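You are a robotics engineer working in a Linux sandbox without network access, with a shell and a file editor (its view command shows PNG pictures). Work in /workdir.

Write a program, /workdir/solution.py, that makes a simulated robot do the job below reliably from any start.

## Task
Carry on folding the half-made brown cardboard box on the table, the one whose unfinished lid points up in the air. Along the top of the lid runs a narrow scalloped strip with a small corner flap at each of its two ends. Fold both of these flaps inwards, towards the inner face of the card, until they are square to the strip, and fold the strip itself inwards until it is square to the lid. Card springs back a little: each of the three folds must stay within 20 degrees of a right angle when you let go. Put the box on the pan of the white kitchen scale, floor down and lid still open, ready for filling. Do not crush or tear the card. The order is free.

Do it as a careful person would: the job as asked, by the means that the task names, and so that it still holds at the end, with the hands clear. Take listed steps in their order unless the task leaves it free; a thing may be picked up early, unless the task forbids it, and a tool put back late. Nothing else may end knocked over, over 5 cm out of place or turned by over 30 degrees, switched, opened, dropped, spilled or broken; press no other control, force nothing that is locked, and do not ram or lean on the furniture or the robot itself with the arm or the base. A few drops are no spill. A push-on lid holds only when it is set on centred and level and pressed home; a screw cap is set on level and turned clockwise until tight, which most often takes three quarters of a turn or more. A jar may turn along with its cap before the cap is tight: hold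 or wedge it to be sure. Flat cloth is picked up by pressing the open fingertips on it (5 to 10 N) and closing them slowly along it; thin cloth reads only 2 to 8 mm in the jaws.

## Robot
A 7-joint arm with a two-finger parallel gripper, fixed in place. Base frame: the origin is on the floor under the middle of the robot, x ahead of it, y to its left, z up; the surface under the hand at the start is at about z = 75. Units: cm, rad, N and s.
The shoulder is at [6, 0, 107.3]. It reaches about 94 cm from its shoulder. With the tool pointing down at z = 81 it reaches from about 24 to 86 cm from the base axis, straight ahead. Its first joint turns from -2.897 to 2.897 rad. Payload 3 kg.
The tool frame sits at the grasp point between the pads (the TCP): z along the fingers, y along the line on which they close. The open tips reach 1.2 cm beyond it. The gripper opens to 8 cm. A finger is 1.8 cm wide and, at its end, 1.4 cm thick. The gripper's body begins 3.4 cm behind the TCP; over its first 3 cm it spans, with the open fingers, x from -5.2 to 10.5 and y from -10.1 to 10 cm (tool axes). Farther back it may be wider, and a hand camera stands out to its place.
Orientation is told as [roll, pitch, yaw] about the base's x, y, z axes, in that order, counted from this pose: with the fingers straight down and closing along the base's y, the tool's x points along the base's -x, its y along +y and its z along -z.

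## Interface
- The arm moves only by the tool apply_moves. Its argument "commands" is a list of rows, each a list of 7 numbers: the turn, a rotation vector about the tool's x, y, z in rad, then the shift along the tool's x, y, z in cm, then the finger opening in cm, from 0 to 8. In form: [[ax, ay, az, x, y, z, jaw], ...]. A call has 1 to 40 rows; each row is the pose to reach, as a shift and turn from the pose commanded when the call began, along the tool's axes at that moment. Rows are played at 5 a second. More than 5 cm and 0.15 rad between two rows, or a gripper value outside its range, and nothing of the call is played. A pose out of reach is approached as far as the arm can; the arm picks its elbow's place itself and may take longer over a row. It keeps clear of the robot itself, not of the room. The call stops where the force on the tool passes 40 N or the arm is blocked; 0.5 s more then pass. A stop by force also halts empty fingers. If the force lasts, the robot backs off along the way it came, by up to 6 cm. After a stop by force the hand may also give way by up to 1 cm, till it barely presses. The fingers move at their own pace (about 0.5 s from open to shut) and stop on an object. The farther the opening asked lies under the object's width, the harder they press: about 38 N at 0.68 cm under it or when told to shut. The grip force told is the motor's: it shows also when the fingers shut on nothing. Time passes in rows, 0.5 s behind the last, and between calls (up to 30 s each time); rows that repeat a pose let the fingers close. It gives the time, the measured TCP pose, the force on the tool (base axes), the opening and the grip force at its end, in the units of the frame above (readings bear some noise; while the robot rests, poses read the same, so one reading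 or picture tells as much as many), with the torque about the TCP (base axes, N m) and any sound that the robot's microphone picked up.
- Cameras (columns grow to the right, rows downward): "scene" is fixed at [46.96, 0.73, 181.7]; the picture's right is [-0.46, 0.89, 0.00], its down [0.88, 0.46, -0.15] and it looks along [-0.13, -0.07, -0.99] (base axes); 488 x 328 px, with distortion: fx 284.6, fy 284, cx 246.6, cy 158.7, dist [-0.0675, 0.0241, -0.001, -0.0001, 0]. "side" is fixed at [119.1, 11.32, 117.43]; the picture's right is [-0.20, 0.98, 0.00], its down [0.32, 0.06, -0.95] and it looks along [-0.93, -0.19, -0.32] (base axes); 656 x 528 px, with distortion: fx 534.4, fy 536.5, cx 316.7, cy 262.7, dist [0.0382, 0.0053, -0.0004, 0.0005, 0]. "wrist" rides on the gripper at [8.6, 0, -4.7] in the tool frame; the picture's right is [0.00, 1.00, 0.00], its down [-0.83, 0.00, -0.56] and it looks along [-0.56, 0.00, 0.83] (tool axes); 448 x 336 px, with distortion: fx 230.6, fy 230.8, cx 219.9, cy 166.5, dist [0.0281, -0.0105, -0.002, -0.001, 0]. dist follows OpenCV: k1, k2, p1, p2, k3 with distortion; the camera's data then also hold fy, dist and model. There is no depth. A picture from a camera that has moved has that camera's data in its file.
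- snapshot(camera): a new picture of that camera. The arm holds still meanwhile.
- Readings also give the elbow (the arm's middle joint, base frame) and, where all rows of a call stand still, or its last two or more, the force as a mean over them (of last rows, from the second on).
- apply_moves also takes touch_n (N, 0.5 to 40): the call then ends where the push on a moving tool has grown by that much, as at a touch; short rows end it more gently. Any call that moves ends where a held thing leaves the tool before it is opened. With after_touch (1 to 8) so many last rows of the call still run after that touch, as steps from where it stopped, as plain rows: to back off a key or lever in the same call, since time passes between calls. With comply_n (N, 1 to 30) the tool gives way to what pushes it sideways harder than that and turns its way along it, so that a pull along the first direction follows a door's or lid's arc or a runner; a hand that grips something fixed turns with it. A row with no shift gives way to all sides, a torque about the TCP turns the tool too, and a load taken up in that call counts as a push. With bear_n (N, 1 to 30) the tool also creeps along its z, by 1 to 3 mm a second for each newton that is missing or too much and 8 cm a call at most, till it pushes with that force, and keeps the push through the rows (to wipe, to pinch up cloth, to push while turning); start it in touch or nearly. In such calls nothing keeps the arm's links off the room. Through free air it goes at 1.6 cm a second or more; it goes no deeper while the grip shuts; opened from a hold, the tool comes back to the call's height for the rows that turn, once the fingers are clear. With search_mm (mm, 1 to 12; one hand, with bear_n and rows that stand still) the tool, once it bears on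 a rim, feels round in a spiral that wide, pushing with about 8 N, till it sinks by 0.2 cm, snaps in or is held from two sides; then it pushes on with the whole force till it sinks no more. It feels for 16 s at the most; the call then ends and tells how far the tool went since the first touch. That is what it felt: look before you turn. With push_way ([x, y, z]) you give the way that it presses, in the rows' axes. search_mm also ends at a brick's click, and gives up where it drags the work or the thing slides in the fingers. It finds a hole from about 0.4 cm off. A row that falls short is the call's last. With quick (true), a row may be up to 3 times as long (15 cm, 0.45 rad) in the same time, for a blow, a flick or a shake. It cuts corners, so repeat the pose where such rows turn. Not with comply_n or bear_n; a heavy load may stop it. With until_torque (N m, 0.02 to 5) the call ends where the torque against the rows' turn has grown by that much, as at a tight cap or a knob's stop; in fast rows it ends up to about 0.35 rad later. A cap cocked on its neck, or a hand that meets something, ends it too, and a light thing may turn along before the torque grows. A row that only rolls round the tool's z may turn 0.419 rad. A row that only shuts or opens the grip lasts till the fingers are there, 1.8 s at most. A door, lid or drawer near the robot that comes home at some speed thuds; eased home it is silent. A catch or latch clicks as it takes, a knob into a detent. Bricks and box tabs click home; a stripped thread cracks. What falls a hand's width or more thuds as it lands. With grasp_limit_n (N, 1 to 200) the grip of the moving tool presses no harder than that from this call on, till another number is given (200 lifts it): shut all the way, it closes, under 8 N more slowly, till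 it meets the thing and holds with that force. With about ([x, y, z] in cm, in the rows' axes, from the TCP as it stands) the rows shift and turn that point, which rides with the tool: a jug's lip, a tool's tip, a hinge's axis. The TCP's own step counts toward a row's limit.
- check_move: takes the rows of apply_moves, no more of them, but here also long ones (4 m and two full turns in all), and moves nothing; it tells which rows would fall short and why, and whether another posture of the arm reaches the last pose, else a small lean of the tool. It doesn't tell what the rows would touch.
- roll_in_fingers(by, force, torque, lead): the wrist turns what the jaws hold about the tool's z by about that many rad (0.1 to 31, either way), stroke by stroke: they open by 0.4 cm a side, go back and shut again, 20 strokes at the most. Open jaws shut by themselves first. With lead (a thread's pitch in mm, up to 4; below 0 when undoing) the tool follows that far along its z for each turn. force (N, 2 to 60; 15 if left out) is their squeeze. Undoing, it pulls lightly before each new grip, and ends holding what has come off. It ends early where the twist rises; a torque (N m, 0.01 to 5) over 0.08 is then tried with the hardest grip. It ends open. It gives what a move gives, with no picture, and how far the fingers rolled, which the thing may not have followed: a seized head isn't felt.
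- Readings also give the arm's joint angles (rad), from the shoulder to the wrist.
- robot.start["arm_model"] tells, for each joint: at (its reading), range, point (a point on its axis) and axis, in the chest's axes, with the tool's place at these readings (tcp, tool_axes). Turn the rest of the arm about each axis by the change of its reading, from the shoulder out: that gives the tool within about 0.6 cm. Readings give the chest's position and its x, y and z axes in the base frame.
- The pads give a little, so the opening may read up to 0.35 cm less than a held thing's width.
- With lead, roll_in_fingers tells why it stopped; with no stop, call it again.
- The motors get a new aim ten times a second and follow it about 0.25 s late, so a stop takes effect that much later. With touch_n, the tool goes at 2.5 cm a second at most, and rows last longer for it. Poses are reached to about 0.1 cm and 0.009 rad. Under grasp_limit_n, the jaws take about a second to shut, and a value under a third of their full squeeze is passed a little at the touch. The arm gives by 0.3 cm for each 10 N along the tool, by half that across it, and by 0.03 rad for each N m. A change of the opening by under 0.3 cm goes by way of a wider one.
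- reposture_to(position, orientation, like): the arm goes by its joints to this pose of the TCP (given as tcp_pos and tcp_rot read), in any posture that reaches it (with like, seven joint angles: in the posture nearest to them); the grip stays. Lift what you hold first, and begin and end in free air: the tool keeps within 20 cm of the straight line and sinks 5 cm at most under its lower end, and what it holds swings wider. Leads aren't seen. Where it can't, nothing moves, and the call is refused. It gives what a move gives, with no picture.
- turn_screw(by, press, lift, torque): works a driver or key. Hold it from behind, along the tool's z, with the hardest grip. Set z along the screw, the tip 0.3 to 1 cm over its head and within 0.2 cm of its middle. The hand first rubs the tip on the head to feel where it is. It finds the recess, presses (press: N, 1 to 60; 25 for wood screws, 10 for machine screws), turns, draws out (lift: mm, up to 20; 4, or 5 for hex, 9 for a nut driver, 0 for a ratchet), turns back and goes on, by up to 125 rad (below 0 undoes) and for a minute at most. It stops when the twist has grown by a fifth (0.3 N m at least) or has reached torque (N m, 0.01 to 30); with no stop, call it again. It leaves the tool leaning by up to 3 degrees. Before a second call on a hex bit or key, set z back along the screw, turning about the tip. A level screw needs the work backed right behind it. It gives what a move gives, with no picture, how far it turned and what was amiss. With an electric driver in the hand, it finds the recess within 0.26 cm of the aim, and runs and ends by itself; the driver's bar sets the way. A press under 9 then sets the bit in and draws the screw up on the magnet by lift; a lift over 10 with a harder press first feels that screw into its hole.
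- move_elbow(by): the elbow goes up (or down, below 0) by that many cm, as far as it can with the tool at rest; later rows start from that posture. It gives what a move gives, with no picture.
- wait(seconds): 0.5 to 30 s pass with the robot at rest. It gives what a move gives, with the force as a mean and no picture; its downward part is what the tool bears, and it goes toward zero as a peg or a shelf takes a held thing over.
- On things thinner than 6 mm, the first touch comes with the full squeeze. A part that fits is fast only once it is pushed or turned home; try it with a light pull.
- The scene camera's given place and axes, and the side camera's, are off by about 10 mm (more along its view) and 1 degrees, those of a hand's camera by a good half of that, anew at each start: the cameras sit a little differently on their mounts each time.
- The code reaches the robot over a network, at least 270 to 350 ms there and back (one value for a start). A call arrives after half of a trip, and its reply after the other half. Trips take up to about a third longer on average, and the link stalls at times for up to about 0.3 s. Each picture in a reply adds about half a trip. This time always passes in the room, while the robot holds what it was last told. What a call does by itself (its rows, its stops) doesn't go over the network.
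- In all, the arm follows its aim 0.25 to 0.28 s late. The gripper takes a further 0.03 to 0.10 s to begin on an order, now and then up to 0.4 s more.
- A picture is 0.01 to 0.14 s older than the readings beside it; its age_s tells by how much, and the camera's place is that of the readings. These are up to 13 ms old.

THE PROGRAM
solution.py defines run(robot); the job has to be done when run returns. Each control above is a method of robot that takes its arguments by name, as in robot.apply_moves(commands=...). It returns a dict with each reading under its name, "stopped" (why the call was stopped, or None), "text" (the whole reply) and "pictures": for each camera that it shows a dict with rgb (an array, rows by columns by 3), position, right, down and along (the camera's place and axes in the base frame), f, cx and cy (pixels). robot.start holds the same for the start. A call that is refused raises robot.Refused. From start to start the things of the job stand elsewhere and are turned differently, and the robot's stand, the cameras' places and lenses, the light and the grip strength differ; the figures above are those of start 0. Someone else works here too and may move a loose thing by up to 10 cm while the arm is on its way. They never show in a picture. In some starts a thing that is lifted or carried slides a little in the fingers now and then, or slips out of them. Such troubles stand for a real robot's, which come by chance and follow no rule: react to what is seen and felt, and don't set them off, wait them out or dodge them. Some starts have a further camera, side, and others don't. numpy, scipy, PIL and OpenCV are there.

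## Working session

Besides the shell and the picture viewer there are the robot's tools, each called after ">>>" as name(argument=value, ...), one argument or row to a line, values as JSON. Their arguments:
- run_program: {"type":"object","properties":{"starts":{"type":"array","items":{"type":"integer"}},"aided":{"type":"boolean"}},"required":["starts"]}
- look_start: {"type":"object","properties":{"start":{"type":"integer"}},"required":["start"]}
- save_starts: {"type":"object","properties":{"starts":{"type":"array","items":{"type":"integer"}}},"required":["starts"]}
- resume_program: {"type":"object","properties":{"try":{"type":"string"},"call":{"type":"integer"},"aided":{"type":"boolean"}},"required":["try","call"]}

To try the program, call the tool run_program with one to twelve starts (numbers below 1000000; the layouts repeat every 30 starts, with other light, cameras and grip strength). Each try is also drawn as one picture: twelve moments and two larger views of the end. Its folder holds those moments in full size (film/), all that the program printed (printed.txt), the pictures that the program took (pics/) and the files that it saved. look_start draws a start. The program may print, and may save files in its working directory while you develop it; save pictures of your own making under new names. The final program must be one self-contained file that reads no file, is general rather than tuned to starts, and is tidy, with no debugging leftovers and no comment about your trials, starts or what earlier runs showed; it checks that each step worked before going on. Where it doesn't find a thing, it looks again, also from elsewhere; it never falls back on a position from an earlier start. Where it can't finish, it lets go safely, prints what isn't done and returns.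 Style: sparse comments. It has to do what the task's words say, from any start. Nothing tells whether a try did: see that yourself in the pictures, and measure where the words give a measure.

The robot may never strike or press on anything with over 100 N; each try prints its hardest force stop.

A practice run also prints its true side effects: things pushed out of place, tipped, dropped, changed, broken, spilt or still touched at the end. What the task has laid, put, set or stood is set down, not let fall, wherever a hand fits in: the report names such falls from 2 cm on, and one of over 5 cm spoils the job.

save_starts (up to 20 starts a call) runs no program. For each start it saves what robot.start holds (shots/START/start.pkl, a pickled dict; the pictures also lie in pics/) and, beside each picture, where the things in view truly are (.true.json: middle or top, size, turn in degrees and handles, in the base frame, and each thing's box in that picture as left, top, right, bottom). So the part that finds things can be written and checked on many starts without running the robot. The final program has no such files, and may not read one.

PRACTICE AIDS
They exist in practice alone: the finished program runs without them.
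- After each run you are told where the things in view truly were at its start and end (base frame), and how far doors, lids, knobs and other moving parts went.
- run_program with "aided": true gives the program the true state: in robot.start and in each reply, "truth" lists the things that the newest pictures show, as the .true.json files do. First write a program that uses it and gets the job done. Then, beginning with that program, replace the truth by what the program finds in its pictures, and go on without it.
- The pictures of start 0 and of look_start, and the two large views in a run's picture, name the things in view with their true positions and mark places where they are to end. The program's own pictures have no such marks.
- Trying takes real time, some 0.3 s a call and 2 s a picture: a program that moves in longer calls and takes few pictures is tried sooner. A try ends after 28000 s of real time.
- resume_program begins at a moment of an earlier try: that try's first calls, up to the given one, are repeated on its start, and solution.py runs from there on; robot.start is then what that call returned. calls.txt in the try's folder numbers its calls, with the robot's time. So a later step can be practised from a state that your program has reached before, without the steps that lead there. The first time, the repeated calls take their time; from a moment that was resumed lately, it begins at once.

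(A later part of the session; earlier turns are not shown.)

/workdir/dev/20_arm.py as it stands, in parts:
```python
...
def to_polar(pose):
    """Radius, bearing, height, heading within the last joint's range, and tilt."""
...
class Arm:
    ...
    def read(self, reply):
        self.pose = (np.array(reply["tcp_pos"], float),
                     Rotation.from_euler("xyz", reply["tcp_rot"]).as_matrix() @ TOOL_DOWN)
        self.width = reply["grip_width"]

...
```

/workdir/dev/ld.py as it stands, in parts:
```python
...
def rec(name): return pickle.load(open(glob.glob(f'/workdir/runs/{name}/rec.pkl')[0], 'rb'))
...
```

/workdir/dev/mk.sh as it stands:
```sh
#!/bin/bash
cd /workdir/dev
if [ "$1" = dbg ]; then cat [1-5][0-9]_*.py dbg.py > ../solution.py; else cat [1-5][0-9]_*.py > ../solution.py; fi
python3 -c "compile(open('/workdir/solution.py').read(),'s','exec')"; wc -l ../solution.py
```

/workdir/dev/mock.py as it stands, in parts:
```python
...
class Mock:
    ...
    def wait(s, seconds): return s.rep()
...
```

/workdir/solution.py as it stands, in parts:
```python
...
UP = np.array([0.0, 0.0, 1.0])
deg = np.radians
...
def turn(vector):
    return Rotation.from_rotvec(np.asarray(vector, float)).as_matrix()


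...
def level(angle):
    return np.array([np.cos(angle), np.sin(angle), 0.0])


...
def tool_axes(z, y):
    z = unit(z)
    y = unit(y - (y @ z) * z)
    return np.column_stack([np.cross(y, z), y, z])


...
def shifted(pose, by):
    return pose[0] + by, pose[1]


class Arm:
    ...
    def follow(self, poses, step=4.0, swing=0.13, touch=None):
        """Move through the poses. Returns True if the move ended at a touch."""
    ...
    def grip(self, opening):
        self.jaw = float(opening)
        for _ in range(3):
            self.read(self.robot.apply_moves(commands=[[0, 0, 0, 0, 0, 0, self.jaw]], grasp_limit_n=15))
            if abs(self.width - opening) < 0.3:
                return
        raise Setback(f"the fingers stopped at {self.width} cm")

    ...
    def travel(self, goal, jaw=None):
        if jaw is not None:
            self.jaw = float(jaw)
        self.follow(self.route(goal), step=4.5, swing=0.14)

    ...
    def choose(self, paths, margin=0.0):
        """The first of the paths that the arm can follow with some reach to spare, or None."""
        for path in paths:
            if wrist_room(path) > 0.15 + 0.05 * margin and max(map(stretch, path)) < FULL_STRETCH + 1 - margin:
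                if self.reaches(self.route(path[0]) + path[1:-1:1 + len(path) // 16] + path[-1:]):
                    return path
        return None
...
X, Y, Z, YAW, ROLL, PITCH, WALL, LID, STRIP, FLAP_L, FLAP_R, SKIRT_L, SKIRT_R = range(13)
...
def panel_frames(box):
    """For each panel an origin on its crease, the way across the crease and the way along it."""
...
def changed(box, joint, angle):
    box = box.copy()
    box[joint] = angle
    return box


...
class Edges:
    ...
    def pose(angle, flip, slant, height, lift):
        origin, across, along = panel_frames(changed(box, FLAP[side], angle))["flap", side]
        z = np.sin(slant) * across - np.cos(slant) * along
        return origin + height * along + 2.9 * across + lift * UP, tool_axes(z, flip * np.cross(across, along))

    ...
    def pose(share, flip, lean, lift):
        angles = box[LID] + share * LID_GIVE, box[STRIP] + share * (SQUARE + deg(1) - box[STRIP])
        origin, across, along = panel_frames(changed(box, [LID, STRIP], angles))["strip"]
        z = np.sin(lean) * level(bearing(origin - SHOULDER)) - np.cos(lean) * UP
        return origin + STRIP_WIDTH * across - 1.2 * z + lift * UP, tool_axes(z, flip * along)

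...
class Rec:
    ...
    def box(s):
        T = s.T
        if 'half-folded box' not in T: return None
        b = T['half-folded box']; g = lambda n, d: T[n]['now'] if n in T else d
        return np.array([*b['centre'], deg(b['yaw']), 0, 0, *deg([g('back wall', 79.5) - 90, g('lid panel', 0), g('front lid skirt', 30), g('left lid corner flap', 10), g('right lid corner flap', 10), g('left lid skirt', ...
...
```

>>> run_program(
  starts=[7,12,25,14],
  aided=true,
)

```text
start 7: the program ran to its end; ended at 281 s after 118 calls; force stops 0; side effects: none; picture: runs/020_start7/film.png
truly, at the start (base frame, cm): right lid corner flap middle [28.5, 35.1, 95.9], turned to 10.0 degrees (shut 90.0, open 0.0); left lid corner flap middle [30.1, 14.5, 95.9], turned to 10.0 degrees (shut 90.0, open 0.0); front lid skirt middle [28.9, 24.8, 96.0], turned to 30.0 degrees (shut 90.0, open 0.0); half-folded box middle [38.1, 25.5, 75.0], turned 5.0 degrees; kitchen scale pan top [47.2, 54.3, 76.8], turned -45.0 degrees; lid right locking tongue middle [27.8, 35.4, 92.1], turned to -0.0 degrees (shut 11.0, open 0.0); lid left locking tongue middle [29.5, 14.2, 92.1], turned to -0.0 degrees (shut 11.0, open 0.0); lid panel middle [29.5, 24.8, 87.9], turned to -0.0 degrees (shut 90.0, open 0.0); right lid skirt middle [28.7, 35.3, 87.5], turned to -0.0 degrees (shut 90.0, open 0.0); left lid skirt middle [30.4, 14.3, 87.5], turned to -0.0 degrees (shut 90.0, open 0.0); front right locking tongue middle [41.0, 33.2, 79.6], turned to 25.0 degrees (shut 25.0, open 0.0); front left locking tongue middle [42.2, 18.4, 79.6], turned to 25.0 degrees (shut 25.0, open 0.0); front wall middle [44.1, 26.0, 78.5], turned to 90.0 degrees (shut 90.0, open 0.0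); back right locking tongue middle [34.0, 33.2, 79.4], turned to -0.0 degrees (shut 25.0, open 0.0); front right corner flap middle [40.5, 33.6, 78.5], turned to 90.0 degrees (shut 90.0, open 0.0); front left corner flap middle [41.8, 18.0, 78.5], turned to 90.0 degrees (shut 90.0, open 0.0)
truly, at the end (base frame, cm): right lid corner flap middle [34.2, 52.7, 94.0], turned to 87.6 degrees (shut 90.0, open 0.0); left lid corner flap middle [46.2, 41.4, 94.0], turned to 88.4 degrees (shut 90.0, open 0.0); front lid skirt middle [39.5, 46.4, 96.0], turned to 83.7 degrees (shut 90.0, open 0.0); half-folded box middle [46.6, 53.9, 76.8], turned 47.0 degrees; kitchen scale pan top [47.2, 54.3, 76.8], turned -45.0 degrees; lid left locking tongue middle [46.3, 38.1, 93.3], turned to -0.0 degrees (shut 11.0, open 0.0); lid right locking tongue middle [30.9, 52.7, 93.3], turned to -0.0 degrees (shut 11.0, open 0.0); lid panel middle [39.6, 46.4, 89.3], turned to 0.9 degrees (shut 90.0, open 0.0); left lid skirt middle [47.3, 39.3, 88.8], turned to -0.2 degrees (shut 90.0, open 0.0); right lid skirt middle [32.0, 53.7, 88.8], turned to -0.2 degrees (shut 90.0, open 0.0); back left locking tongue middle [50.1, 45.9, 81.2], turned to -0.0 degrees (shut 25.0, open 0.0); front left locking tongue middle [54.5, 51.3, 81.4], turned to 25.0 degrees (shut 25.0, open 0.0); back left corner flap middle [49.1, 45.3, 80.9], turned to 93.0 degrees (shut 90.0, open 0.0); back right locking tongue middle [38.4, 56.8, 81.2], turned to 0.0 degrees (shut 25.0, open 0.0); back wall middle [41.7, 48.7, 80.1], turned to 70.4 degrees (shut 90.0, open 0.0); front right locking tongue middle [43.6, 61.6, 81.4], turned to 25.0 degrees (shut 25.0, open 0.0)
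truly, parts that move: right lid corner flap turns from 90 (shut) to 0 (open) degrees: 10 at the start, 10 to 88.3 on the way, 87.6 at the end; left lid corner flap turns from 90 (shut) to 0 (open) degrees: 10 at the start, 10 to 88.7 on the way, 88.4 at the end; front lid skirt turns from 90 (shut) to 0 (open) degrees: 30 at the start, 24.5 to 90.6 on the way, 83.7 at the end; lid right locking tongue turns from 11 (shut) to 0 (open) degrees: -0 at the start, -0 to -0 on the way, -0 at the end; lid left locking tongue turns from 11 (shut) to 0 (open) degrees: -0 at the start, -0 to -0 on the way, -0 at the end; lid panel turns from 90 (shut) to 0 (open) degrees: -0 at the start, -7.5 to 0.9 on the way, 0.9 at the end; right lid skirt turns from 90 (shut) to 0 (open) degrees: -0 at the start, -0.2 to -0 on the way, -0.2 at the end; left lid skirt turns from 90 (shut) to 0 (open) degrees: -0 at the start, -0.2 to -0 on the way, -0.2 at the end
S 6 -11 -1 30 10 10 err 0.1 0 m 0.72
  scale 12 0.2
  hover 25 True (1, [78.7, 79.0])
  down 27 82.93
S 35 -19 -2 30 11 12 err 0.1 1 m 0.84
S 50 -13 -3 24 12 88 err 0.2 2 m 0.86
  scale 56 0.5
  hover 72 True (1, [78.8, 79.1])
  down 78 82.59
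S 86 -24 -5 27 11 87 err 0.2 1 m 0.90
S 105 -19 -8 26 88 87 err 0.1 1 m 0.93
S 118 -20 1 83 88 87 err 0.1 1 m 0.91
Done: the three folds are square and the box stands on the scale.

start 12: the program ran to its end; ended at 268 s after 100 calls; force stops 0; side effects: none; picture: runs/020_start12/film.png
truly, at the start (base frame, cm): right lid corner flap middle [47.7, 17.7, 95.9], turned to 10.0 degrees (shut 90.0, open 0.0); left lid corner flap middle [67.2, 24.7, 95.9], turned to 10.0 degrees (shut 90.0, open 0.0); front lid skirt middle [57.5, 20.8, 96.0], turned to 30.0 degrees (shut 90.0, open 0.0); half-folded box middle [54.6, 29.1, 75.0], turned 110.0 degrees; kitchen scale pan top [29.4, 50.6, 76.8], turned -45.0 degrees; kitchen scale middle [28.1, 49.4, 75.9], turned -45.0 degrees; kitchen scale tare button middle [26.0, 39.4, 76.9], slid to -0.0 (shut 0.0, open 0.2); lid right locking tongue middle [47.7, 16.9, 92.2], turned to -0.0 degrees (shut 11.0, open 0.0); front right locking tongue middle [46.4, 29.9, 79.6], turned to 25.0 degrees (shut 25.0, open 0.0); front right corner flap middle [46.2, 29.4, 78.5], turned to 90.0 degrees (shut 90.0, open 0.0); right lid skirt middle [47.5, 17.8, 87.5], turned to -0.0 degrees (shut 90.0, open 0.0); front wall middle [52.6, 34.8, 78.5], turned to 90.0 degrees (shut 90.0, open 0.0); right wall middle [47.1, 26.4, 78.3], turned to 90.0 degrees (shut 90.0, open 0.0); doughnut middle [52.1, 59.1, 76.9]; doughnut middle [43.0, 69.1, 77.0]; back right locking tongue middle [48.2, 23.2, 79.4], turned to -0.0 degrees (shut 25.0, open 0.0)
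truly, at the end (base frame, cm): right lid corner flap middle [15.2, 47.4, 97.2], turned to 86.5 degrees (shut 90.0, open 0.0); left lid corner flap middle [26.9, 35.7, 97.2], turned to 88.5 degrees (shut 90.0, open 0.0); front lid skirt middle [19.6, 40.0, 97.5], turned to 25.6 degrees (shut 90.0, open 0.0); half-folded box middle [27.4, 47.8, 76.8], turned 45.0 degrees; kitchen scale pan top [29.4, 50.6, 76.8], turned -45.0 degrees; lid left locking tongue middle [27.3, 32.7, 93.6], turned to -0.0 degrees (shut 11.0, open 0.0); left lid skirt middle [28.3, 33.8, 89.1], turned to -0.2 degrees (shut 90.0, open 0.0); lid panel middle [20.7, 41.1, 89.5], turned to -5.2 degrees (shut 90.0, open 0.0); lid right locking tongue middle [12.3, 47.7, 93.6], turned to -0.0 degrees (shut 11.0, open 0.0); back left locking tongue middle [30.6, 39.7, 81.2], turned to 0.0 degrees (shut 25.0, open 0.0)
truly, parts that move: right lid corner flap turns from 90 (shut) to 0 (open) degrees: 10 at the start, 10 to 86.7 on the way, 86.5 at the end; left lid corner flap turns from 90 (shut) to 0 (open) degrees: 10 at the start, 10 to 88.5 on the way, 88.5 at the end; front lid skirt turns from 90 (shut) to 0 (open) degrees: 30 at the start, 22 to 30.9 on the way, 25.6 at the end; kitchen scale tare button slides from 0 (shut) to 2 (open) mm: -0 at the start, -0 to -0 on the way, -0 at the end; lid right locking tongue turns from 11 (shut) to 0 (open) degrees: -0 at the start, -0 to -0 on the way, -0 at the end; front right locking tongue turns from 25 (shut) to 0 (open) degrees: 25 at the start, 25 to 25 on the way, 25 at the end; front right corner flap turns from 90 (shut) to 0 (open) degrees: 90 at the start, 90 to 90 on the way, 90 at the end; right lid skirt turns from 90 (shut) to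 0 (open) degrees: -0 at the start, -0.2 to -0 on the way, -0.2 at the end
S 6 -11 0 30 10 9 err 0.1 1 m 0.78
  scale 12 0.1
  hover 25 True (1, [78.6, 78.9])
  down 27 82.83
S 35 -8 -14 30 10 10 err 1.0 0 m 0.75
S 50 -17 -7 27 10 85 err 0.1 2 m 0.92
S 65 -13 -6 26 87 85 err 0.1 2 m 0.91
  scale 100 None
Stopping, as the scale can't be made out.
Not done: putting the box on the scale's pan.
Not done: folding the strip square.

start 25: the program ran to its end; ended at 576 s after 177 calls; force stops 1, the hardest at 41 N; side effects: harm booked: crushed panels (half box: 0 to 2); harm booked: torn corners (half box: 0 to 2); pastry tray was pushed out of place; the machine was left at fault (fault half box); picture: runs/020_start25/film.png
truly, at the start (base frame, cm): right lid corner flap middle [45.3, 43.8, 95.9], turned to 10.0 degrees (shut 90.0, open 0.0); left lid corner flap middle [25.0, 47.5, 95.9], turned to 10.0 degrees (shut 90.0, open 0.0); front lid skirt middle [35.2, 46.0, 96.0], turned to 30.0 degrees (shut 90.0, open 0.0); half-folded box middle [33.6, 37.3, 75.0], turned -100.0 degrees; kitchen scale pan top [39.9, 67.3, 76.8], turned -45.0 degrees; lid left locking tongue middle [24.8, 48.3, 92.2], turned to -0.0 degrees (shut 11.0, open 0.0); lid right locking tongue middle [45.7, 44.5, 92.2], turned to -0.0 degrees (shut 11.0, open 0.0); lid panel middle [35.1, 45.6, 88.0], turned to -0.0 degrees (shut 90.0, open 0.0); left lid skirt middle [24.8, 47.4, 87.5], turned to -0.0 degrees (shut 90.0, open 0.0); right lid skirt middle [45.5, 43.6, 87.5], turned to -0.0 degrees (shut 90.0, open 0.0); front left locking tongue middle [25.7, 35.2, 79.6], turned to 25.0 degrees (shut 25.0, open 0.0); front right locking tongue middle [40.4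, 32.6, 79.6], turned to 25.0 degrees (shut 25.0, open 0.0); front wall middle [32.6, 31.4, 78.5], turned to 90.0 degrees (shut 90.0, open 0.0); front left corner flap middle [25.4, 35.7, 78.5], turned to 90.0 degrees (shut 90.0, open 0.0); front right corner flap middle [40.8, 32.9, 78.5], turned to 90.0 degrees (shut 90.0, open 0.0); back right locking tongue middle [42.1, 39.4, 79.4], turned to -0.0 degrees (shut 25.0, open 0.0)
truly, at the end (base frame, cm): right lid corner flap middle [60.0, 72.4, 79.6], turned to 91.3 degrees (shut 90.0, open 0.0); left lid corner flap middle [48.7, 84.2, 79.6], turned to 91.5 degrees (shut 90.0, open 0.0); front lid skirt middle [55.9, 79.8, 79.3], turned to 82.7 degrees (shut 90.0, open 0.0); half-folded box middle [37.5, 62.2, 77.0], turned -136.0 degrees; kitchen scale pan top [39.9, 67.3, 76.8], turned -45.0 degrees; back right locking tongue middle [45.6, 58.9, 81.3], turned to 0.0 degrees (shut 25.0, open 0.0); back left locking tongue middle [34.6, 70.4, 81.3], turned to 0.0 degrees (shut 25.0, open 0.0); front right locking tongue middle [40.2, 54.5, 81.6], turned to 25.0 degrees (shut 25.0, open 0.0); front left locking tongue middle [29.9, 65.2, 81.6], turned to 25.0 degrees (shut 25.0, open 0.0); front wall middle [33.3, 58.1, 80.6], turned to 91.3 degrees (shut 90.0, open 0.0); right wall middle [43.1, 56.5, 80.3], turned to 90.3 degrees (shut 90.0, open 0.0); left wall middle [32.1, 68.0, 80.3], turned to 90.5 degrees (shut 90.0, open 0.0); front right corner flap middle [40.8, 54.6, 80.5], turned to 91.3 degrees (shut 90.0, open 0.0); front left corner flap middle [30.0, 65.8, 80.5], turned to 91.3 degrees (shut 90.0, open 0.0); back right corner flap middle [49.6, 63.1, 79.5], turned to 93.0 degrees (shut 90.0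, open 0.0); back left corner flap middle [38.9, 74.2, 79.5], turned to 93.0 degrees (shut 90.0, open 0.0)
truly, parts that move: right lid corner flap turns from 90 (shut) to 0 (open) degrees: 10 at the start, 8.7 to 92.4 on the way, 91.3 at the end; left lid corner flap turns from 90 (shut) to 0 (open) degrees: 10 at the start, 10 to 92.1 on the way, 91.5 at the end; front lid skirt turns from 90 (shut) to 0 (open) degrees: 30 at the start, 23.7 to 91.3 on the way, 82.7 at the end; lid left locking tongue turns from 11 (shut) to 0 (open) degrees: -0 at the start, -0 to -0 on the way, -0 at the end; lid right locking tongue turns from 11 (shut) to 0 (open) degrees: -0 at the start, -0 to -0 on the way, -0 at the end; lid panel turns from 90 (shut) to 0 (open) degrees: -0 at the start, -1.1 to 11.1 on the way, 1.7 at the end; left lid skirt turns from 90 (shut) to 0 (open) degrees: -0 at the start, -0.1 to -0 on the way, -0.1 at the end; right lid skirt turns from 90 (shut) to 0 (open) degrees: -0 at the start, -3.9 to -0 on the way, -3.9 at the end
S 6 -10 -1 30 11 9 err 0.1 1 m 0.81
  scale 12 0.3
Looking again, as the work on the scale is out of reach.
S 23 -11 -1 30 10 9 err 0.2 1 m 0.79
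S 38 -10 -1 25 10 91 err 0.1 1 m 0.91
  # check would fall short: row 7, 8, 9, 10, 11, 12, 13, 14, 15, 16, 17, 18, 19 (row 7: the arm would meet the robot's body; short by 1.1 cm and 0.279 rad; anot
S 55 -14 -2 26 91 91 err 0.2 1 m 0.89
S 67 -15 0 83 91 91 err 0.1 1 m 0.90
  scale 73 0.2
Looking again, as a move fell short.
S 82 -15 0 84 91 91 err 0.1 1 m 0.90
  scale 88 0.2
  # stopped 97 t 228.1 stopped in row 20: the force on the tool passed its limit at 41 N (the readings are from after the stop); the commanded pose is now the measured one w 0.46
  down 98 84.93
Looking again, as a move was stopped: stopped in row 20: the force on the tool passed its limit at 41 N (the readings are from after the stop); the commanded pose is now the measured one.
Stopping, as the box can't be made out.
Not done: putting the box on the scale's pan.

start 14: the program ran to its end; ended at 64 s after 53 calls; force stops 0; side effects: none; picture: runs/020_start14/film.png
truly, at the start (base frame, cm): right lid corner flap middle [25.3, 18.0, 95.9], turned to 10.0 degrees (shut 90.0, open 0.0); left lid corner flap middle [41.6, 30.8, 95.9], turned to 10.0 degrees (shut 90.0, open 0.0); front lid skirt middle [33.7, 24.1, 96.0], turned to 30.0 degrees (shut 90.0, open 0.0); half-folded box middle [28.2, 31.0, 75.0], turned 128.0 degrees; kitchen scale pan top [40.3, 54.4, 76.8], turned -45.0 degrees
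truly, at the end (base frame, cm): right lid corner flap middle [25.3, 18.0, 95.9], turned to 10.0 degrees (shut 90.0, open 0.0); left lid corner flap middle [41.6, 30.8, 95.9], turned to 10.0 degrees (shut 90.0, open 0.0); front lid skirt middle [33.7, 24.1, 96.0], turned to 30.0 degrees (shut 90.0, open 0.0); half-folded box middle [28.2, 31.0, 75.0], turned 128.0 degrees; kitchen scale pan top [40.3, 54.4, 76.8], turned -45.0 degrees; lid left locking tongue middle [42.2, 30.4, 92.2], turned to -0.0 degrees (shut 11.0, open 0.0); left lid skirt middle [41.6, 31.0, 87.5], turned to -0.0 degrees (shut 90.0, open 0.0); lid panel middle [33.4, 24.5, 88.0], turned to -0.0 degrees (shut 90.0, open 0.0); front left locking tongue middle [31.9, 38.4, 79.6], turned to 25.0 degrees (shut 25.0, open 0.0); front left corner flap middle [32.5, 38.3, 78.5], turned to 90.0 degrees (shut 90.0, open 0.0); front wall middle [24.5, 35.8, 78.5], turned to 90.0 degrees (shut 90.0, open 0.0); lid right locking tongue middle [25.6, 17.3, 92.2], turned to -0.0 degrees (shut 11.0, open 0.0); left wall middle [34.5, 36.0, 78.3], turned to 90.0 degrees (shut 90.0, open 0.0); back left locking tongue middle [36.7, 33.3, 79.4], turned to 0.0 degrees (shut 25.0, open 0.0); kitchen scale tare button middle [36.8, 43.2, 76.9], slid to -0.0 (shut 0.0, open 0.2); back left corner flap middle [36.7, 32.7, 78.8], turned to 93.0 degrees (shut 90.0, open 0.0)
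truly, parts that move: right lid corner flap turns from 90 (shut) to 0 (open) degrees: 10 at the start, 10 to 10 on the way, 10 at the end; left lid corner flap turns from 90 (shut) to 0 (open) degrees: 10 at the start, 10 to 10 on the way, 10 at the end; front lid skirt turns from 90 (shut) to 0 (open) degrees: 30 at the start, 30 to 30 on the way, 30 at the end; lid right locking tongue turns from 11 (shut) to 0 (open) degrees: -0 at the start, -0 to -0 on the way, -0 at the end; lid panel turns from 90 (shut) to 0 (open) degrees: -0 at the start, -0 to -0 on the way, -0 at the end; lid left locking tongue turns from 11 (shut) to 0 (open) degrees: -0 at the start, -0 to -0 on the way, -0 at the end; right lid skirt turns from 90 (shut) to 0 (open) degrees: -0 at the start, -0 to -0 on the way, -0 at the end; left lid skirt turns from 90 (shut) to 0 (open) degrees: -0 at the start, -0 to -0 on the way, -0 at the end
S 6 -11 0 30 10 8 err 0.1 2 m 0.83
  scale 12 0.2
  # check would fall short: row 1, 2, 3, 4, 5, 6 (row 1: the arm would meet the robot's body; short by 1.1 cm and 0.052 rad; another posture of the arm reaches 
  # check would fall short: row 5, 6, 7, 8, 9, 10, 11, 12, 13 (row 5: the arm would meet the robot's body; short by 2.0 cm and 0.471 rad; another posture of the
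  # check would fall short: row 1, 2, 3, 4, 5, 6, 7, 8 (row 1: the arm would meet the robot's body; short by 1.1 cm and 0.052 rad; another posture of the arm re
  # check would fall short: row 1, 2, 3, 4, 5, 6 (row 1: the arm would meet the robot's body; short by 1.1 cm and 0.052 rad; another posture of the arm reaches 
  # check would fall short: row 5, 6, 7, 8, 9, 10, 11, 12, 13, 14 (row 5: the arm would meet the robot's body; short by 2.0 cm and 0.471 rad; another posture of
  # check would fall short: row 5, 6, 7, 8, 9, 10, 11, 12, 13 (row 5: the arm would meet the robot's body; short by 2.0 cm and 0.471 rad; another posture of the
Looking again, as the work on the scale is out of reach.
Looking again, as a move fell short.
Looking again, as a move fell short.
Looking again, as a move fell short.
Looking again, as a move fell short.
Looking again, as a move fell short.
Looking again, as a move fell short.
Looking again, as a move fell short.
Looking again, as a move fell short.
Looking again, as a move fell short.
Looking again, as a move fell short.
Looking again, as a move fell short.
Looking again, as a move fell short.
Looking again, as a move fell short.
Looking again, as a move fell short.
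Looking again, as a move fell short.
Looking again, as a move fell short.
Looking again, as a move fell short.
Looking again, as a move fell short.
Looking again, as a move fell short.
Looking again, as a move fell short.
Looking again, as a move fell short.
Looking again, as a move fell short.
Looking again, as a move fell short.
Not done: putting the box on the scale's pan.
Not done: folding the right corner flap square.
Not done: folding the left corner flap square.
Not done: folding the strip square.
```

View /workdir/runs/020_start25/film.png

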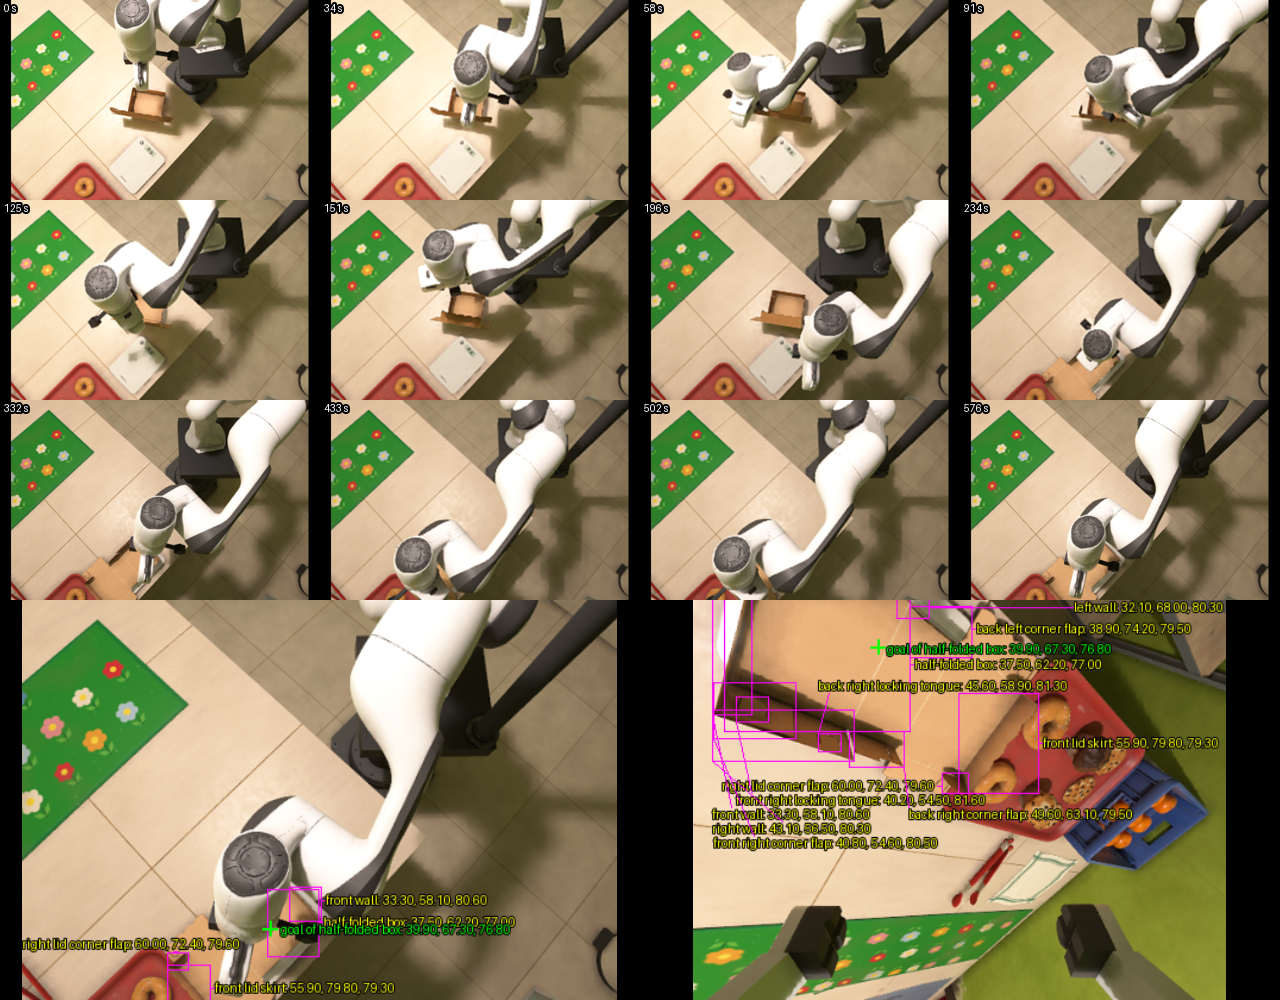

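```bash
cd /workdir; sed -n 72,102p runs/020_start25/calls.txt | cut -c1-150 | tr '\n' ';'; cd dev; cat > t14.py <<'E'
exec(open('ld.py').read())
R=rec(sys.argv[1])
for e in R['log']:
    if int(sys.argv[2])<=e['n']<=int(sys.argv[3]): print(e['n'],e['tag'][:30],to_polar(e['pose']),e['width'],None if e['box'] is None else (e['box'][:3],np.degrees(e['box'][[3,6,7]]).round()))
E
python3 t14.py 020_start25 68 104; python3 t14.py 020_start14 0 30
```

```text
72 170.2 s apply_moves;73 170.6 s snapshot;74 171.7 s check_move;75 177.8 s apply_moves;76 178.9 s apply_moves;77 181.3 s apply_moves;78 181.7 s snapshot;79 186.0 s apply_moves;80 186.3 s snapshot;81 190.3 s apply_moves;82 190.8 s snapshot;83 196.0 s apply_moves;84 196.3 s snapshot;85 200.5 s apply_moves;86 200.9 s snapshot;87 205.3 s apply_moves;88 205.7 s snapshot;89 206.8 s check_move;90 210.0 s apply_moves;91 210.4 s snapshot;92 212.5 s apply_moves;93 212.9 s snapshot;94 217.0 s apply_moves;95 220.9 s apply_moves;96 223.0 s apply_moves;97 228.1 s apply_moves;98 229.6 s apply_moves;99 231.3 s apply_moves;100 234.1 s apply_moves;101 237.8 s apply_moves;102 238.2 s snapshot;69 look_round<locate_scale<f [ 77.9    1.06 114.39   2.84   0.32  -0.16] 8.03 (array([33.7, 38.6, 75. ]), array([-100.,  -15.,    1.]))
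71 look_round<locate_scale<f [ 61.26   0.97 108.03   0.94   0.33  -0.17] 8.03 (array([33.7, 38.6, 75. ]), array([-100.,  -15.,    1.]))
73 look_round<locate_scale<f [ 64.74   1.27 109.05  -1.36   0.32  -0.17] 8.03 (array([33.7, 38.6, 75. ]), array([-100.,  -15.,    1.]))
78 look_round<survey<f [ 56.22   0.95 110.17   2.83  -0.01   0.  ] 7.97 (array([33.7, 38.6, 75. ]), array([-100.,  -15.,    1.]))
80 look_round<survey<f [ 47.77   0.9  110.13   0.88   0.01  -0.  ] 7.97 (array([33.7, 38.6, 75. ]), array([-100.,  -15.,    1.]))
82 look_round<survey<f [ 49.52   1.09 110.18  -1.3   -0.    -0.  ] 7.97 (array([33.7, 38.6, 75. ]), array([-100.,  -15.,    1.]))
84 look_round<locate_scale<f [ 64.9    1.27 109.44  -1.36   0.33  -0.16] 7.97 (array([33.7, 38.6, 75. ]), array([-100.,  -15.,    1.]))
86 look_round<locate_scale<f [ 60.94   0.97 107.87   0.93   0.33  -0.17] 7.97 (array([33.7, 38.6, 75. ]), array([-100.,  -15.,    1.]))
88 look_round<locate_scale<f [ 78.04   1.05 114.52   2.85   0.32  -0.17] 7.97 (array([33.7, 38.6, 75. ]), array([-100.,  -15.,    1.]))
91 confirm_box<place<work [39.82  0.85 97.29  2.12  0.02 -0.  ] 5.05 (array([33.7, 38.6, 75. ]), array([-100.,  -15.,    1.]))
93 confirm_box<place<work [39.47  0.85 86.58  2.12  0.02  0.  ] 5.05 (array([33.7, 38.6, 75. ]), array([-100.,  -15.,    1.]))
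102 look_round<survey<f [ 72.56   1.05 110.65   2.82   0.32  -0.17] 7.94 (array([37.5, 62.2, 77. ]), array([-136.,  -99.,    1.]))
104 look_round<survey<f [ 64.55   1.02 107.51   0.86   0.32  -0.18] 7.94 (array([37.5, 62.2, 77. ]), array([-136.,  -99.,    1.]))
2 look_round<survey<f [ 36.38   0.99 110.05  -1.34   0.     0.  ] 7.99 (array([28.2, 31. , 75. ]), array([128., -10.,  -0.]))
4 look_round<survey<f [ 34.25   0.74 110.6    0.91   0.    -0.  ] 7.99 (array([28.2, 31. , 75. ]), array([128., -10.,  -0.]))
6 look_round<survey<f [ 43.09   0.81 110.22   2.84  -0.01  -0.01] 7.99 (array([28.2, 31. , 75. ]), array([128., -10.,  -0.]))
8 look_round<locate_scale<f [ 71.93   0.95 113.87   2.86   0.16  -0.09] 7.99 (array([28.2, 31. , 75. ]), array([128., -10.,  -0.]))
10 look_round<locate_scale<f [ 54.09   0.86 110.23   0.94   0.16  -0.1 ] 7.99 (array([28.2, 31. , 75. ]), array([128., -10.,  -0.]))
12 look_round<locate_scale<f [ 58.23   1.19 110.93  -1.38   0.15  -0.1 ] 7.99 (array([28.2, 31. , 75. ]), array([128., -10.,  -0.]))
```

```bash
cd /workdir; sed -n 13,30p runs/020_start7/calls.txt | tr '\n' ';'; cd dev; cat > exp.py <<'E'

def run(robot):
    r = Rec(robot); arm = Arm(r); arm.jaw = 5.0
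    def show(tag):
        T = r.T; b = r.box(); c = np.array(T['lid panel']['pivot']) - b[:3]
        print(tag, b[:3], 'wall %.1f' % np.degrees(np.arcsin((c @ level(b[YAW]) + 6) / 7)), T.get('back wall', {}).get('now'), 'lid', T['lid panel']['now'], 'lidx %.1f' % ((np.array(T['lid panel']['centre']) - b[:3]) @ level(b[YAW])), 'tilt', T['half-folded box']['tilt'], [T.get(k, {}).get('now') for k in ('front wall', 'left wall', 'right wall')], r.o['wrist_force'], r.o['finger_force'])
    r.wait(seconds=.5); show('start')
    arm.grip(0); show('pinch')
    r.wait(seconds=3); show('wait')
    for i in range(3): arm.follow([shifted(arm.pose, 1.2 * UP)], step=.7); show('lift')
    for i in range(2): r.wait(seconds=3); show('wait')
    for i in range(2): arm.follow([shifted(arm.pose, 10 * level(1.0))], step=2); show('carry')
    for i in range(2): arm.follow([(arm.pose[0], turn(.3 * UP) @ arm.pose[1])], swing=.07); show('turn')
    for i in range(2): arm.follow([shifted(arm.pose, -10 * level(1.0))], step=.5); show('slow')
E
./mk.sh dbg; cat exp.py >> ../solution.py
```

```text
13 47.7 s check_move;14 48.2 s check_move;15 48.5 s check_move;16 48.9 s check_move;17 53.1 s apply_moves;18 53.5 s snapshot;19 55.6 s apply_moves;20 55.9 s snapshot;21 60.6 s apply_moves;22 63.7 s apply_moves;23 65.7 s apply_moves;24 70.5 s apply_moves;25 70.8 s snapshot;26 72.5 s apply_moves;27 75.2 s apply_moves;28 76.4 s apply_moves;29 79.2 s apply_moves;30 82.9 s apply_moves;1041 ../solution.py
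```

>>> resume_program(
  try="020_start7",
  call=21,
  aided=true,
)

```text
start 7: the program crashed; ended at 59 s after 1 calls; force stops 0; side effects: none; picture: runs/021_start7/film.png
truly, at the start (base frame, cm): right lid corner flap middle [28.5, 35.1, 95.9], turned to 10.0 degrees (shut 90.0, open 0.0); left lid corner flap middle [30.1, 14.5, 95.9], turned to 10.0 degrees (shut 90.0, open 0.0); front lid skirt middle [28.9, 24.8, 96.0], turned to 30.0 degrees (shut 90.0, open 0.0); half-folded box middle [38.1, 25.5, 75.0], turned 5.0 degrees; kitchen scale pan top [47.2, 54.3, 76.8], turned -45.0 degrees; lid right locking tongue middle [27.8, 35.4, 92.1], turned to -0.0 degrees (shut 11.0, open 0.0); lid left locking tongue middle [29.5, 14.2, 92.1], turned to -0.0 degrees (shut 11.0, open 0.0); lid panel middle [29.5, 24.8, 87.9], turned to -0.0 degrees (shut 90.0, open 0.0); right lid skirt middle [28.7, 35.3, 87.5], turned to -0.0 degrees (shut 90.0, open 0.0); left lid skirt middle [30.4, 14.3, 87.5], turned to -0.0 degrees (shut 90.0, open 0.0); front right locking tongue middle [41.0, 33.2, 79.6], turned to 25.0 degrees (shut 25.0, open 0.0); front left locking tongue middle [42.2, 18.4, 79.6], turned to 25.0 degrees (shut 25.0, open 0.0); front wall middle [44.1, 26.0, 78.5], turned to 90.0 degrees (shut 90.0, open 0.0); back right locking tongue middle [34.0, 33.2, 79.4], turned to -0.0 degrees (shut 25.0, open 0.0); front right corner flap middle [40.5, 33.6, 78.5], turned to 90.0 degrees (shut 90.0, open 0.0); front left corner flap middle [41.8, 18.0, 78.5], turned to 90.0 degrees (shut 90.0, open 0.0)
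truly, at the end (base frame, cm): right lid corner flap middle [28.5, 35.1, 95.9], turned to 10.0 degrees (shut 90.0, open 0.0); left lid corner flap middle [30.1, 14.5, 95.9], turned to 10.0 degrees (shut 90.0, open 0.0); front lid skirt middle [28.9, 24.8, 96.0], turned to 30.0 degrees (shut 90.0, open 0.0); half-folded box middle [38.1, 25.5, 75.0], turned 5.0 degrees; kitchen scale pan top [47.2, 54.3, 76.8], turned -45.0 degrees; front wall middle [44.1, 26.0, 78.5], turned to 90.0 degrees (shut 90.0, open 0.0); front right locking tongue middle [41.0, 33.2, 79.6], turned to 25.0 degrees (shut 25.0, open 0.0); front left locking tongue middle [42.2, 18.4, 79.6], turned to 25.0 degrees (shut 25.0, open 0.0); front right corner flap middle [40.5, 33.6, 78.5], turned to 90.0 degrees (shut 90.0, open 0.0); front left corner flap middle [41.8, 18.0, 78.5], turned to 90.0 degrees (shut 90.0, open 0.0); right wall middle [37.5, 33.5, 78.3], turned to 90.0 degrees (shut 90.0, open 0.0); left wall middle [38.8, 17.6, 78.3], turned to 90.0 degrees (shut 90.0, open 0.0); back right locking tongue middle [34.0, 33.2, 79.4], turned to -0.0 degrees (shut 25.0, open 0.0); back right corner flap middle [33.5, 32.9, 78.8], turned to 93.0 degrees (shut 90.0, open 0.0); back left corner flap middle [34.7, 17.5, 78.8], turned to 93.0 degrees (shut 90.0, open 0.0); back wall middle [31.4, 25.0, 78.5], turned to 78.3 degrees (shut 90.0, open 0.0)
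truly, parts that move: right lid corner flap turns from 90 (shut) to 0 (open) degrees: 10 at the start, 10 to 10 on the way, 10 at the end; left lid corner flap turns from 90 (shut) to 0 (open) degrees: 10 at the start, 10 to 10 on the way, 10 at the end; front lid skirt turns from 90 (shut) to 0 (open) degrees: 30 at the start, 30 to 30 on the way, 30 at the end; lid right locking tongue turns from 11 (shut) to 0 (open) degrees: -0 at the start, -0 to -0 on the way, -0 at the end; lid left locking tongue turns from 11 (shut) to 0 (open) degrees: -0 at the start, -0 to -0 on the way, -0 at the end; lid panel turns from 90 (shut) to 0 (open) degrees: -0 at the start, -0 to -0 on the way, -0 at the end; right lid skirt turns from 90 (shut) to 0 (open) degrees: -0 at the start, -0 to -0 on the way, -0 at the end; left lid skirt turns from 90 (shut) to 0 (open) degrees: -0 at the start, -0 to -0 on the way, -0 at the end
Traceback (most recent call last):
  File "solution.py", line 1048, in run
    r.wait(seconds=.5); show('start')
                        ~~~~^^^^^^^^^
  File "solution.py", line 1046, in show
    T = r.T; b = r.box(); c = np.array(T['lid panel']['pivot']) - b[:3]
                                       ~^^^^^^^^^^^^^
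KeyError: 'lid panel'
```

```bash
cd /workdir/dev; python3 - <<'E'
s=open('exp.py').read()
a=s.index("        T = r.T"); b=s.index("    r.wait(seconds=.5)")
s=s[:a]+'''        T = r.T; g = lambda k: T[k]['now'] if k in T and T[k]['n'] == r.n else None
        print(tag, r.box()[2], 'wall', g('back wall'), 'lid', g('lid panel'), 'tilt', T['half-folded box']['tilt'], *[g(k) for k in ('front wall', 'left wall', 'right wall', 'back left locking tongue', 'back right locking tongue')], r.o['finger_force'])
'''+s[b:]
open('exp.py','w').write(s)
E
./mk.sh dbg; cat exp.py >> ../solution.py
```

```text
1041 ../solution.py
```

>>> resume_program(
  try="020_start7",
  call=21,
  aided=true,
)

```text
start 7: the program ran to its end; ended at 96 s after 14 calls; force stops 0; side effects: half box front is still touched; picture: runs/022_start7/film.png
truly, at the start (base frame, cm): right lid corner flap middle [28.5, 35.1, 95.9], turned to 10.0 degrees (shut 90.0, open 0.0); left lid corner flap middle [30.1, 14.5, 95.9], turned to 10.0 degrees (shut 90.0, open 0.0); front lid skirt middle [28.9, 24.8, 96.0], turned to 30.0 degrees (shut 90.0, open 0.0); half-folded box middle [38.1, 25.5, 75.0], turned 5.0 degrees; kitchen scale pan top [47.2, 54.3, 76.8], turned -45.0 degrees; lid right locking tongue middle [27.8, 35.4, 92.1], turned to -0.0 degrees (shut 11.0, open 0.0); lid left locking tongue middle [29.5, 14.2, 92.1], turned to -0.0 degrees (shut 11.0, open 0.0); lid panel middle [29.5, 24.8, 87.9], turned to -0.0 degrees (shut 90.0, open 0.0); right lid skirt middle [28.7, 35.3, 87.5], turned to -0.0 degrees (shut 90.0, open 0.0); left lid skirt middle [30.4, 14.3, 87.5], turned to -0.0 degrees (shut 90.0, open 0.0); front right locking tongue middle [41.0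, 33.2, 79.6], turned to 25.0 degrees (shut 25.0, open 0.0); front left locking tongue middle [42.2, 18.4, 79.6], turned to 25.0 degrees (shut 25.0, open 0.0); front wall middle [44.1, 26.0, 78.5], turned to 90.0 degrees (shut 90.0, open 0.0); back right locking tongue middle [34.0, 33.2, 79.4], turned to -0.0 degrees (shut 25.0, open 0.0); front right corner flap middle [40.5, 33.6, 78.5], turned to 90.0 degrees (shut 90.0, open 0.0); front left corner flap middle [41.8, 18.0, 78.5], turned to 90.0 degrees (shut 90.0, open 0.0)
truly, at the end (base frame, cm): right lid corner flap middle [23.3, 22.0, 59.8], turned to 43.2 degrees (shut 90.0, open 0.0); left lid corner flap middle [36.5, 6.7, 58.7], turned to 8.8 degrees (shut 90.0, open 0.0); front lid skirt middle [30.1, 14.9, 58.5], turned to 48.1 degrees (shut 90.0, open 0.0); half-folded box middle [39.4, 22.2, 78.5], turned 39.0 degrees; kitchen scale pan top [47.2, 54.3, 76.8], turned -45.0 degrees; front wall middle [44.1, 26.0, 82.0], turned to 89.8 degrees (shut 90.0, open 0.0); front right locking tongue middle [37.4, 30.2, 83.1], turned to 25.0 degrees (shut 25.0, open 0.0); front left locking tongue middle [46.8, 18.6, 83.0], turned to 25.0 degrees (shut 25.0, open 0.0); front right corner flap middle [36.9, 30.2, 82.1], turned to 90.0 degrees (shut 90.0, open 0.0); front left corner flap middle [46.7, 18.1, 82.0], turned to 90.0 degrees (shut 90.0, open 0.0); right wall middle [34.4, 28.4, 81.8], turned to 90.0 degrees (shut 90.0, open 0.0); left wall middle [44.4, 16.0, 81.7], turned to 90.0 degrees (shut 90.0, open 0.0); back right locking tongue middle [31.6, 26.2, 82.9], turned to 0.0 degrees (shut 25.0, open 0.0); back wall middle [33.9, 17.8, 75.1], turned to -72.6 degrees (shut 90.0, open 0.0); kitchen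 scale tare button middle [43.8, 43.1, 76.9], slid to -0.0 (shut 0.0, open 0.2); back right corner flap middle [27.1, 22.2, 76.1], turned to 93.0 degrees (shut 90.0, open 0.0)
truly, parts that move: right lid corner flap turns from 90 (shut) to 0 (open) degrees: 10 at the start, 8.3 to 43.2 on the way, 43.2 at the end; left lid corner flap turns from 90 (shut) to 0 (open) degrees: 10 at the start, 8.3 to 10.1 on the way, 8.8 at the end; front lid skirt turns from 90 (shut) to 0 (open) degrees: 30 at the start, 23.8 to 48.1 on the way, 48.1 at the end; lid right locking tongue turns from 11 (shut) to 0 (open) degrees: -0 at the start, -0 to -0 on the way, -0 at the end; lid left locking tongue turns from 11 (shut) to 0 (open) degrees: -0 at the start, -0 to -0 on the way, -0 at the end; lid panel turns from 90 (shut) to 0 (open) degrees: -0 at the start, -0 to -0 on the way, -0 at the end; right lid skirt turns from 90 (shut) to 0 (open) degrees: -0 at the start, -0 to -0 on the way, -0 at the end; left lid skirt turns from 90 (shut) to 0 (open) degrees: -0 at the start, -0 to -0 on the way, -0 at the end
start 75.0 wall 78.3 lid None tilt 0 90.0 90.0 90.0 None -0.0 0.1
pinch 75.1 wall 76.5 lid None tilt 0 89.9 90.0 90.0 None -0.0 36.0
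wait 75.1 wall 72.9 lid None tilt 0 89.9 90.0 90.0 None -0.0 35.3
lift 76.2 wall 72.4 lid None tilt 0 89.8 90.0 90.0 None -0.0 35.7
lift 77.4 wall 72.1 lid None tilt 0 89.8 90.0 90.0 None -0.0 36.2
lift 78.7 wall 71.9 lid None tilt 0 89.8 90.0 90.0 None -0.0 36.1
wait 78.7 wall 71.6 lid None tilt 0 89.8 90.0 90.0 None -0.0 36.1
wait 78.7 wall 71.3 lid None tilt 0 89.8 90.0 90.0 None -0.0 36.0
carry 78.5 wall -12.3 lid None tilt 0 89.9 90.0 90.0 None -0.0 17.7
carry 78.5 wall -10.3 lid None tilt 0 89.9 90.0 90.0 None -0.0 17.3
turn 78.5 wall -10.5 lid None tilt 0 89.9 90.0 90.0 None -0.0 16.6
turn 78.5 wall -10.3 lid None tilt 0 89.9 90.0 90.0 None -0.0 17.3
slow 78.6 wall -16.0 lid None tilt 0 89.9 90.0 90.0 None 0.0 16.8
slow 78.5 wall -72.5 lid None tilt 0 89.8 90.0 90.0 None 0.0 16.9
```

```bash
cd /workdir/dev; cat > exp.py <<'E'

def run(robot):
    r = Rec(robot); arm = Arm(r)
    def show(tag):
        T = r.T; g = lambda k: T[k]['now'] if k in T and T[k]['n'] == r.n else None
        print(tag, r.box()[:3], 'wall', g('back wall'), 'lid', g('lid panel'), 'strip', g('front lid skirt'), 'tilt', T['half-folded box']['tilt'], *[g(k) for k in ('left wall', 'right wall', 'back left locking tongue', 'back right locking tongue')], r.o.get('sound'), r.o['text'][r.o['text'].find('sound'):][:60] if 'sound' in r.o['text'] else '')
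    r.wait(seconds=.5); box = r.box(); show('start')
    def pose(wall, lid, flip, h=2.9, lift=0):
        origin, across, along = panel_frames(changed(box, [WALL, LID], [wall, lid]))['strip']
        return origin + h * across + lift * UP, tool_axes(-across, flip * np.cross(across, along))
    for flip in (1, -1):
        if arm.choose([[pose(box[WALL], 0, flip, 8), pose(box[WALL], 0, flip), pose(0, .3, flip)]]): break
    arm.travel(pose(box[WALL], 0, flip, 8), jaw=4); arm.follow([pose(box[WALL], 0, flip)], step=1); arm.grip(0); show('pinch')
    for w, l in ((-9, 2), (-6, 4), (-3, 5), (0, 6), (2, 6), (3, 9), (3, 13), (0, 3)):
        arm.follow([pose(deg(w), deg(l), flip, lift=.15)], step=.3); show((w, l))
    arm.grip(3); show('open'); arm.follow([shifted(arm.pose, -6 * arm.pose[1][:, 2])], step=1); r.wait(seconds=5); show('end')
E
./mk.sh dbg; cat exp.py >> ../solution.py
```

```text
1041 ../solution.py
```

>>> resume_program(
  try="013_start3",
  call=6,
  aided=true,
)

```text
start 3: the program ran to its end; ended at 56 s after 17 calls; force stops 0; side effects: none; picture: runs/023_start3/film.png
truly, at the start (base frame, cm): right lid corner flap middle [61.0, 16.2, 95.9], turned to 10.0 degrees (shut 90.0, open 0.0); left lid corner flap middle [51.7, 34.7, 95.9], turned to 10.0 degrees (shut 90.0, open 0.0); front lid skirt middle [56.7, 25.6, 96.0], turned to 30.0 degrees (shut 90.0, open 0.0); half-folded box middle [48.8, 21.6, 75.0], turned -153.0 degrees; kitchen scale pan top [42.8, 49.9, 76.8], turned -45.0 degrees; lid right locking tongue middle [61.8, 16.2, 92.2], turned to -0.0 degrees (shut 11.0, open 0.0); right lid skirt middle [60.9, 15.9, 87.5], turned to -0.0 degrees (shut 90.0, open 0.0); lid panel middle [56.3, 25.4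, 88.0], turned to -0.0 degrees (shut 90.0, open 0.0); front right locking tongue middle [49.0, 13.4, 79.6], turned to 25.0 degrees (shut 25.0, open 0.0)
truly, at the end (base frame, cm): right lid corner flap middle [57.2, 14.2, 95.9], turned to 10.3 degrees (shut 90.0, open 0.0); left lid corner flap middle [47.7, 32.6, 95.9], turned to 10.3 degrees (shut 90.0, open 0.0); front lid skirt middle [52.8, 23.5, 96.1], turned to 30.5 degrees (shut 90.0, open 0.0); half-folded box middle [48.0, 21.1, 75.0], turned -153.0 degrees; kitchen scale pan top [42.8, 49.9, 76.8], turned -45.0 degrees; lid panel middle [54.0, 24.1, 88.1], turned to 9.1 degrees (shut 90.0, open 0.0); lid left locking tongue middle [49.0, 33.5, 92.4], turned to 0.0 degrees (shut 11.0, open 0.0); lid right locking tongue middle [58.7, 14.6, 92.4], turned to 0.0 degrees (shut 11.0, open 0.0); left lid skirt middle [49.2, 33.5, 87.7], turned to 0.0 degrees (shut 90.0, open 0.0); right lid skirt middle [58.8, 14.8, 87.7], turned to 0.0 degrees (shut 90.0, open 0.0); back left locking tongue middle [47.5, 29.8, 79.4], turned to -0.0 degrees (shut 25.0, open 0.0); back wall middle [53.8, 24.0, 78.5], turned to 82.8 degrees (shut 90.0, open 0.0); front left locking tongue middle [41.5, 26.1, 79.6], turned to 25.0 degrees (shut 25.0, open 0.0); front right locking tongue middle [48.3, 12.9, 79.6], turned to 25.0 degrees (shut 25.0, open 0.0); front wall middle [42.7, 18.4, 78.5], turned to 90.0 degrees (shut 90.0, open 0.0); back left corner flap middle [47.9, 29.7, 78.7], turned to 93.0 degrees (shut 90.0, open 0.0)
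truly, parts that move: right lid corner flap turns from 90 (shut) to 0 (open) degrees: 10 at the start, 10 to 10.3 on the way, 10.3 at the end; left lid corner flap turns from 90 (shut) to 0 (open) degrees: 10 at the start, 10 to 10.3 on the way, 10.3 at the end; front lid skirt turns from 90 (shut) to 0 (open) degrees: 30 at the start, 29.8 to 32.3 on the way, 30.5 at the end; lid right locking tongue turns from 11 (shut) to 0 (open) degrees: -0 at the start, -0 to -0 on the way, 0 at the end; right lid skirt turns from 90 (shut) to 0 (open) degrees: -0 at the start, -0 to -0 on the way, 0 at the end; lid panel turns from 90 (shut) to 0 (open) degrees: -0 at the start, -0.1 to 16.9 on the way, 9.1 at the end; front right locking tongue turns from 25 (shut) to 0 (open) degrees: 25 at the start, 25 to 25 on the way, 25 at the end; lid left locking tongue turns from 11 (shut) to 0 (open) degrees: -0 at the start, -0 to -0 on the way, 0 at the end
start [48.8 21.6 75. ] wall 79.5 lid -0.0 strip 30.0 tilt 0 None 90.0 0.0 None None 
pinch [48.8 21.6 75. ] wall 79.8 lid -0.1 strip 30.0 tilt 0 90.0 90.0 -0.0 None None 
(-9, 2) [49.1 21.5 75.2] wall 81.3 lid 0.8 strip 29.8 tilt 1 90.0 90.0 -0.0 None None 
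(-6, 4) [48.9 21.7 75.1] wall 85.0 lid 2.6 strip 29.8 tilt 1 90.0 None -0.0 None None 
(-3, 5) [49.  21.4 75.1] wall 87.3 lid 3.6 strip 30.4 tilt 1 None None -0.0 None None 
(0, 6) [48.6 21.3 75.1] wall 89.5 lid 5.4 strip 30.8 tilt 0 None None -0.0 None None 
(2, 6) [48.4 21.4 75.1] wall 90.4 lid 5.8 strip 31.5 tilt 0 None None -0.0 None None 
(3, 9) [48.2 21.2 75.1] wall 91.2 lid 7.8 strip 32.3 tilt 1 None None -0.0 None None 
(3, 13) [48.1 21.1 75.1] wall 87.9 lid 16.9 strip 31.5 tilt 0 None None -0.0 None None 
(0, 3) [48.1 21.1 75.1] wall 82.9 lid 9.2 strip 30.5 tilt 1 None None -0.0 None None 
open [48.  21.1 75. ] wall 82.8 lid 9.1 strip 30.5 tilt 0 None None -0.0 None None 
end [48.  21.1 75. ] wall 82.8 lid 9.1 strip 30.5 tilt 0 None None -0.0 None None
```

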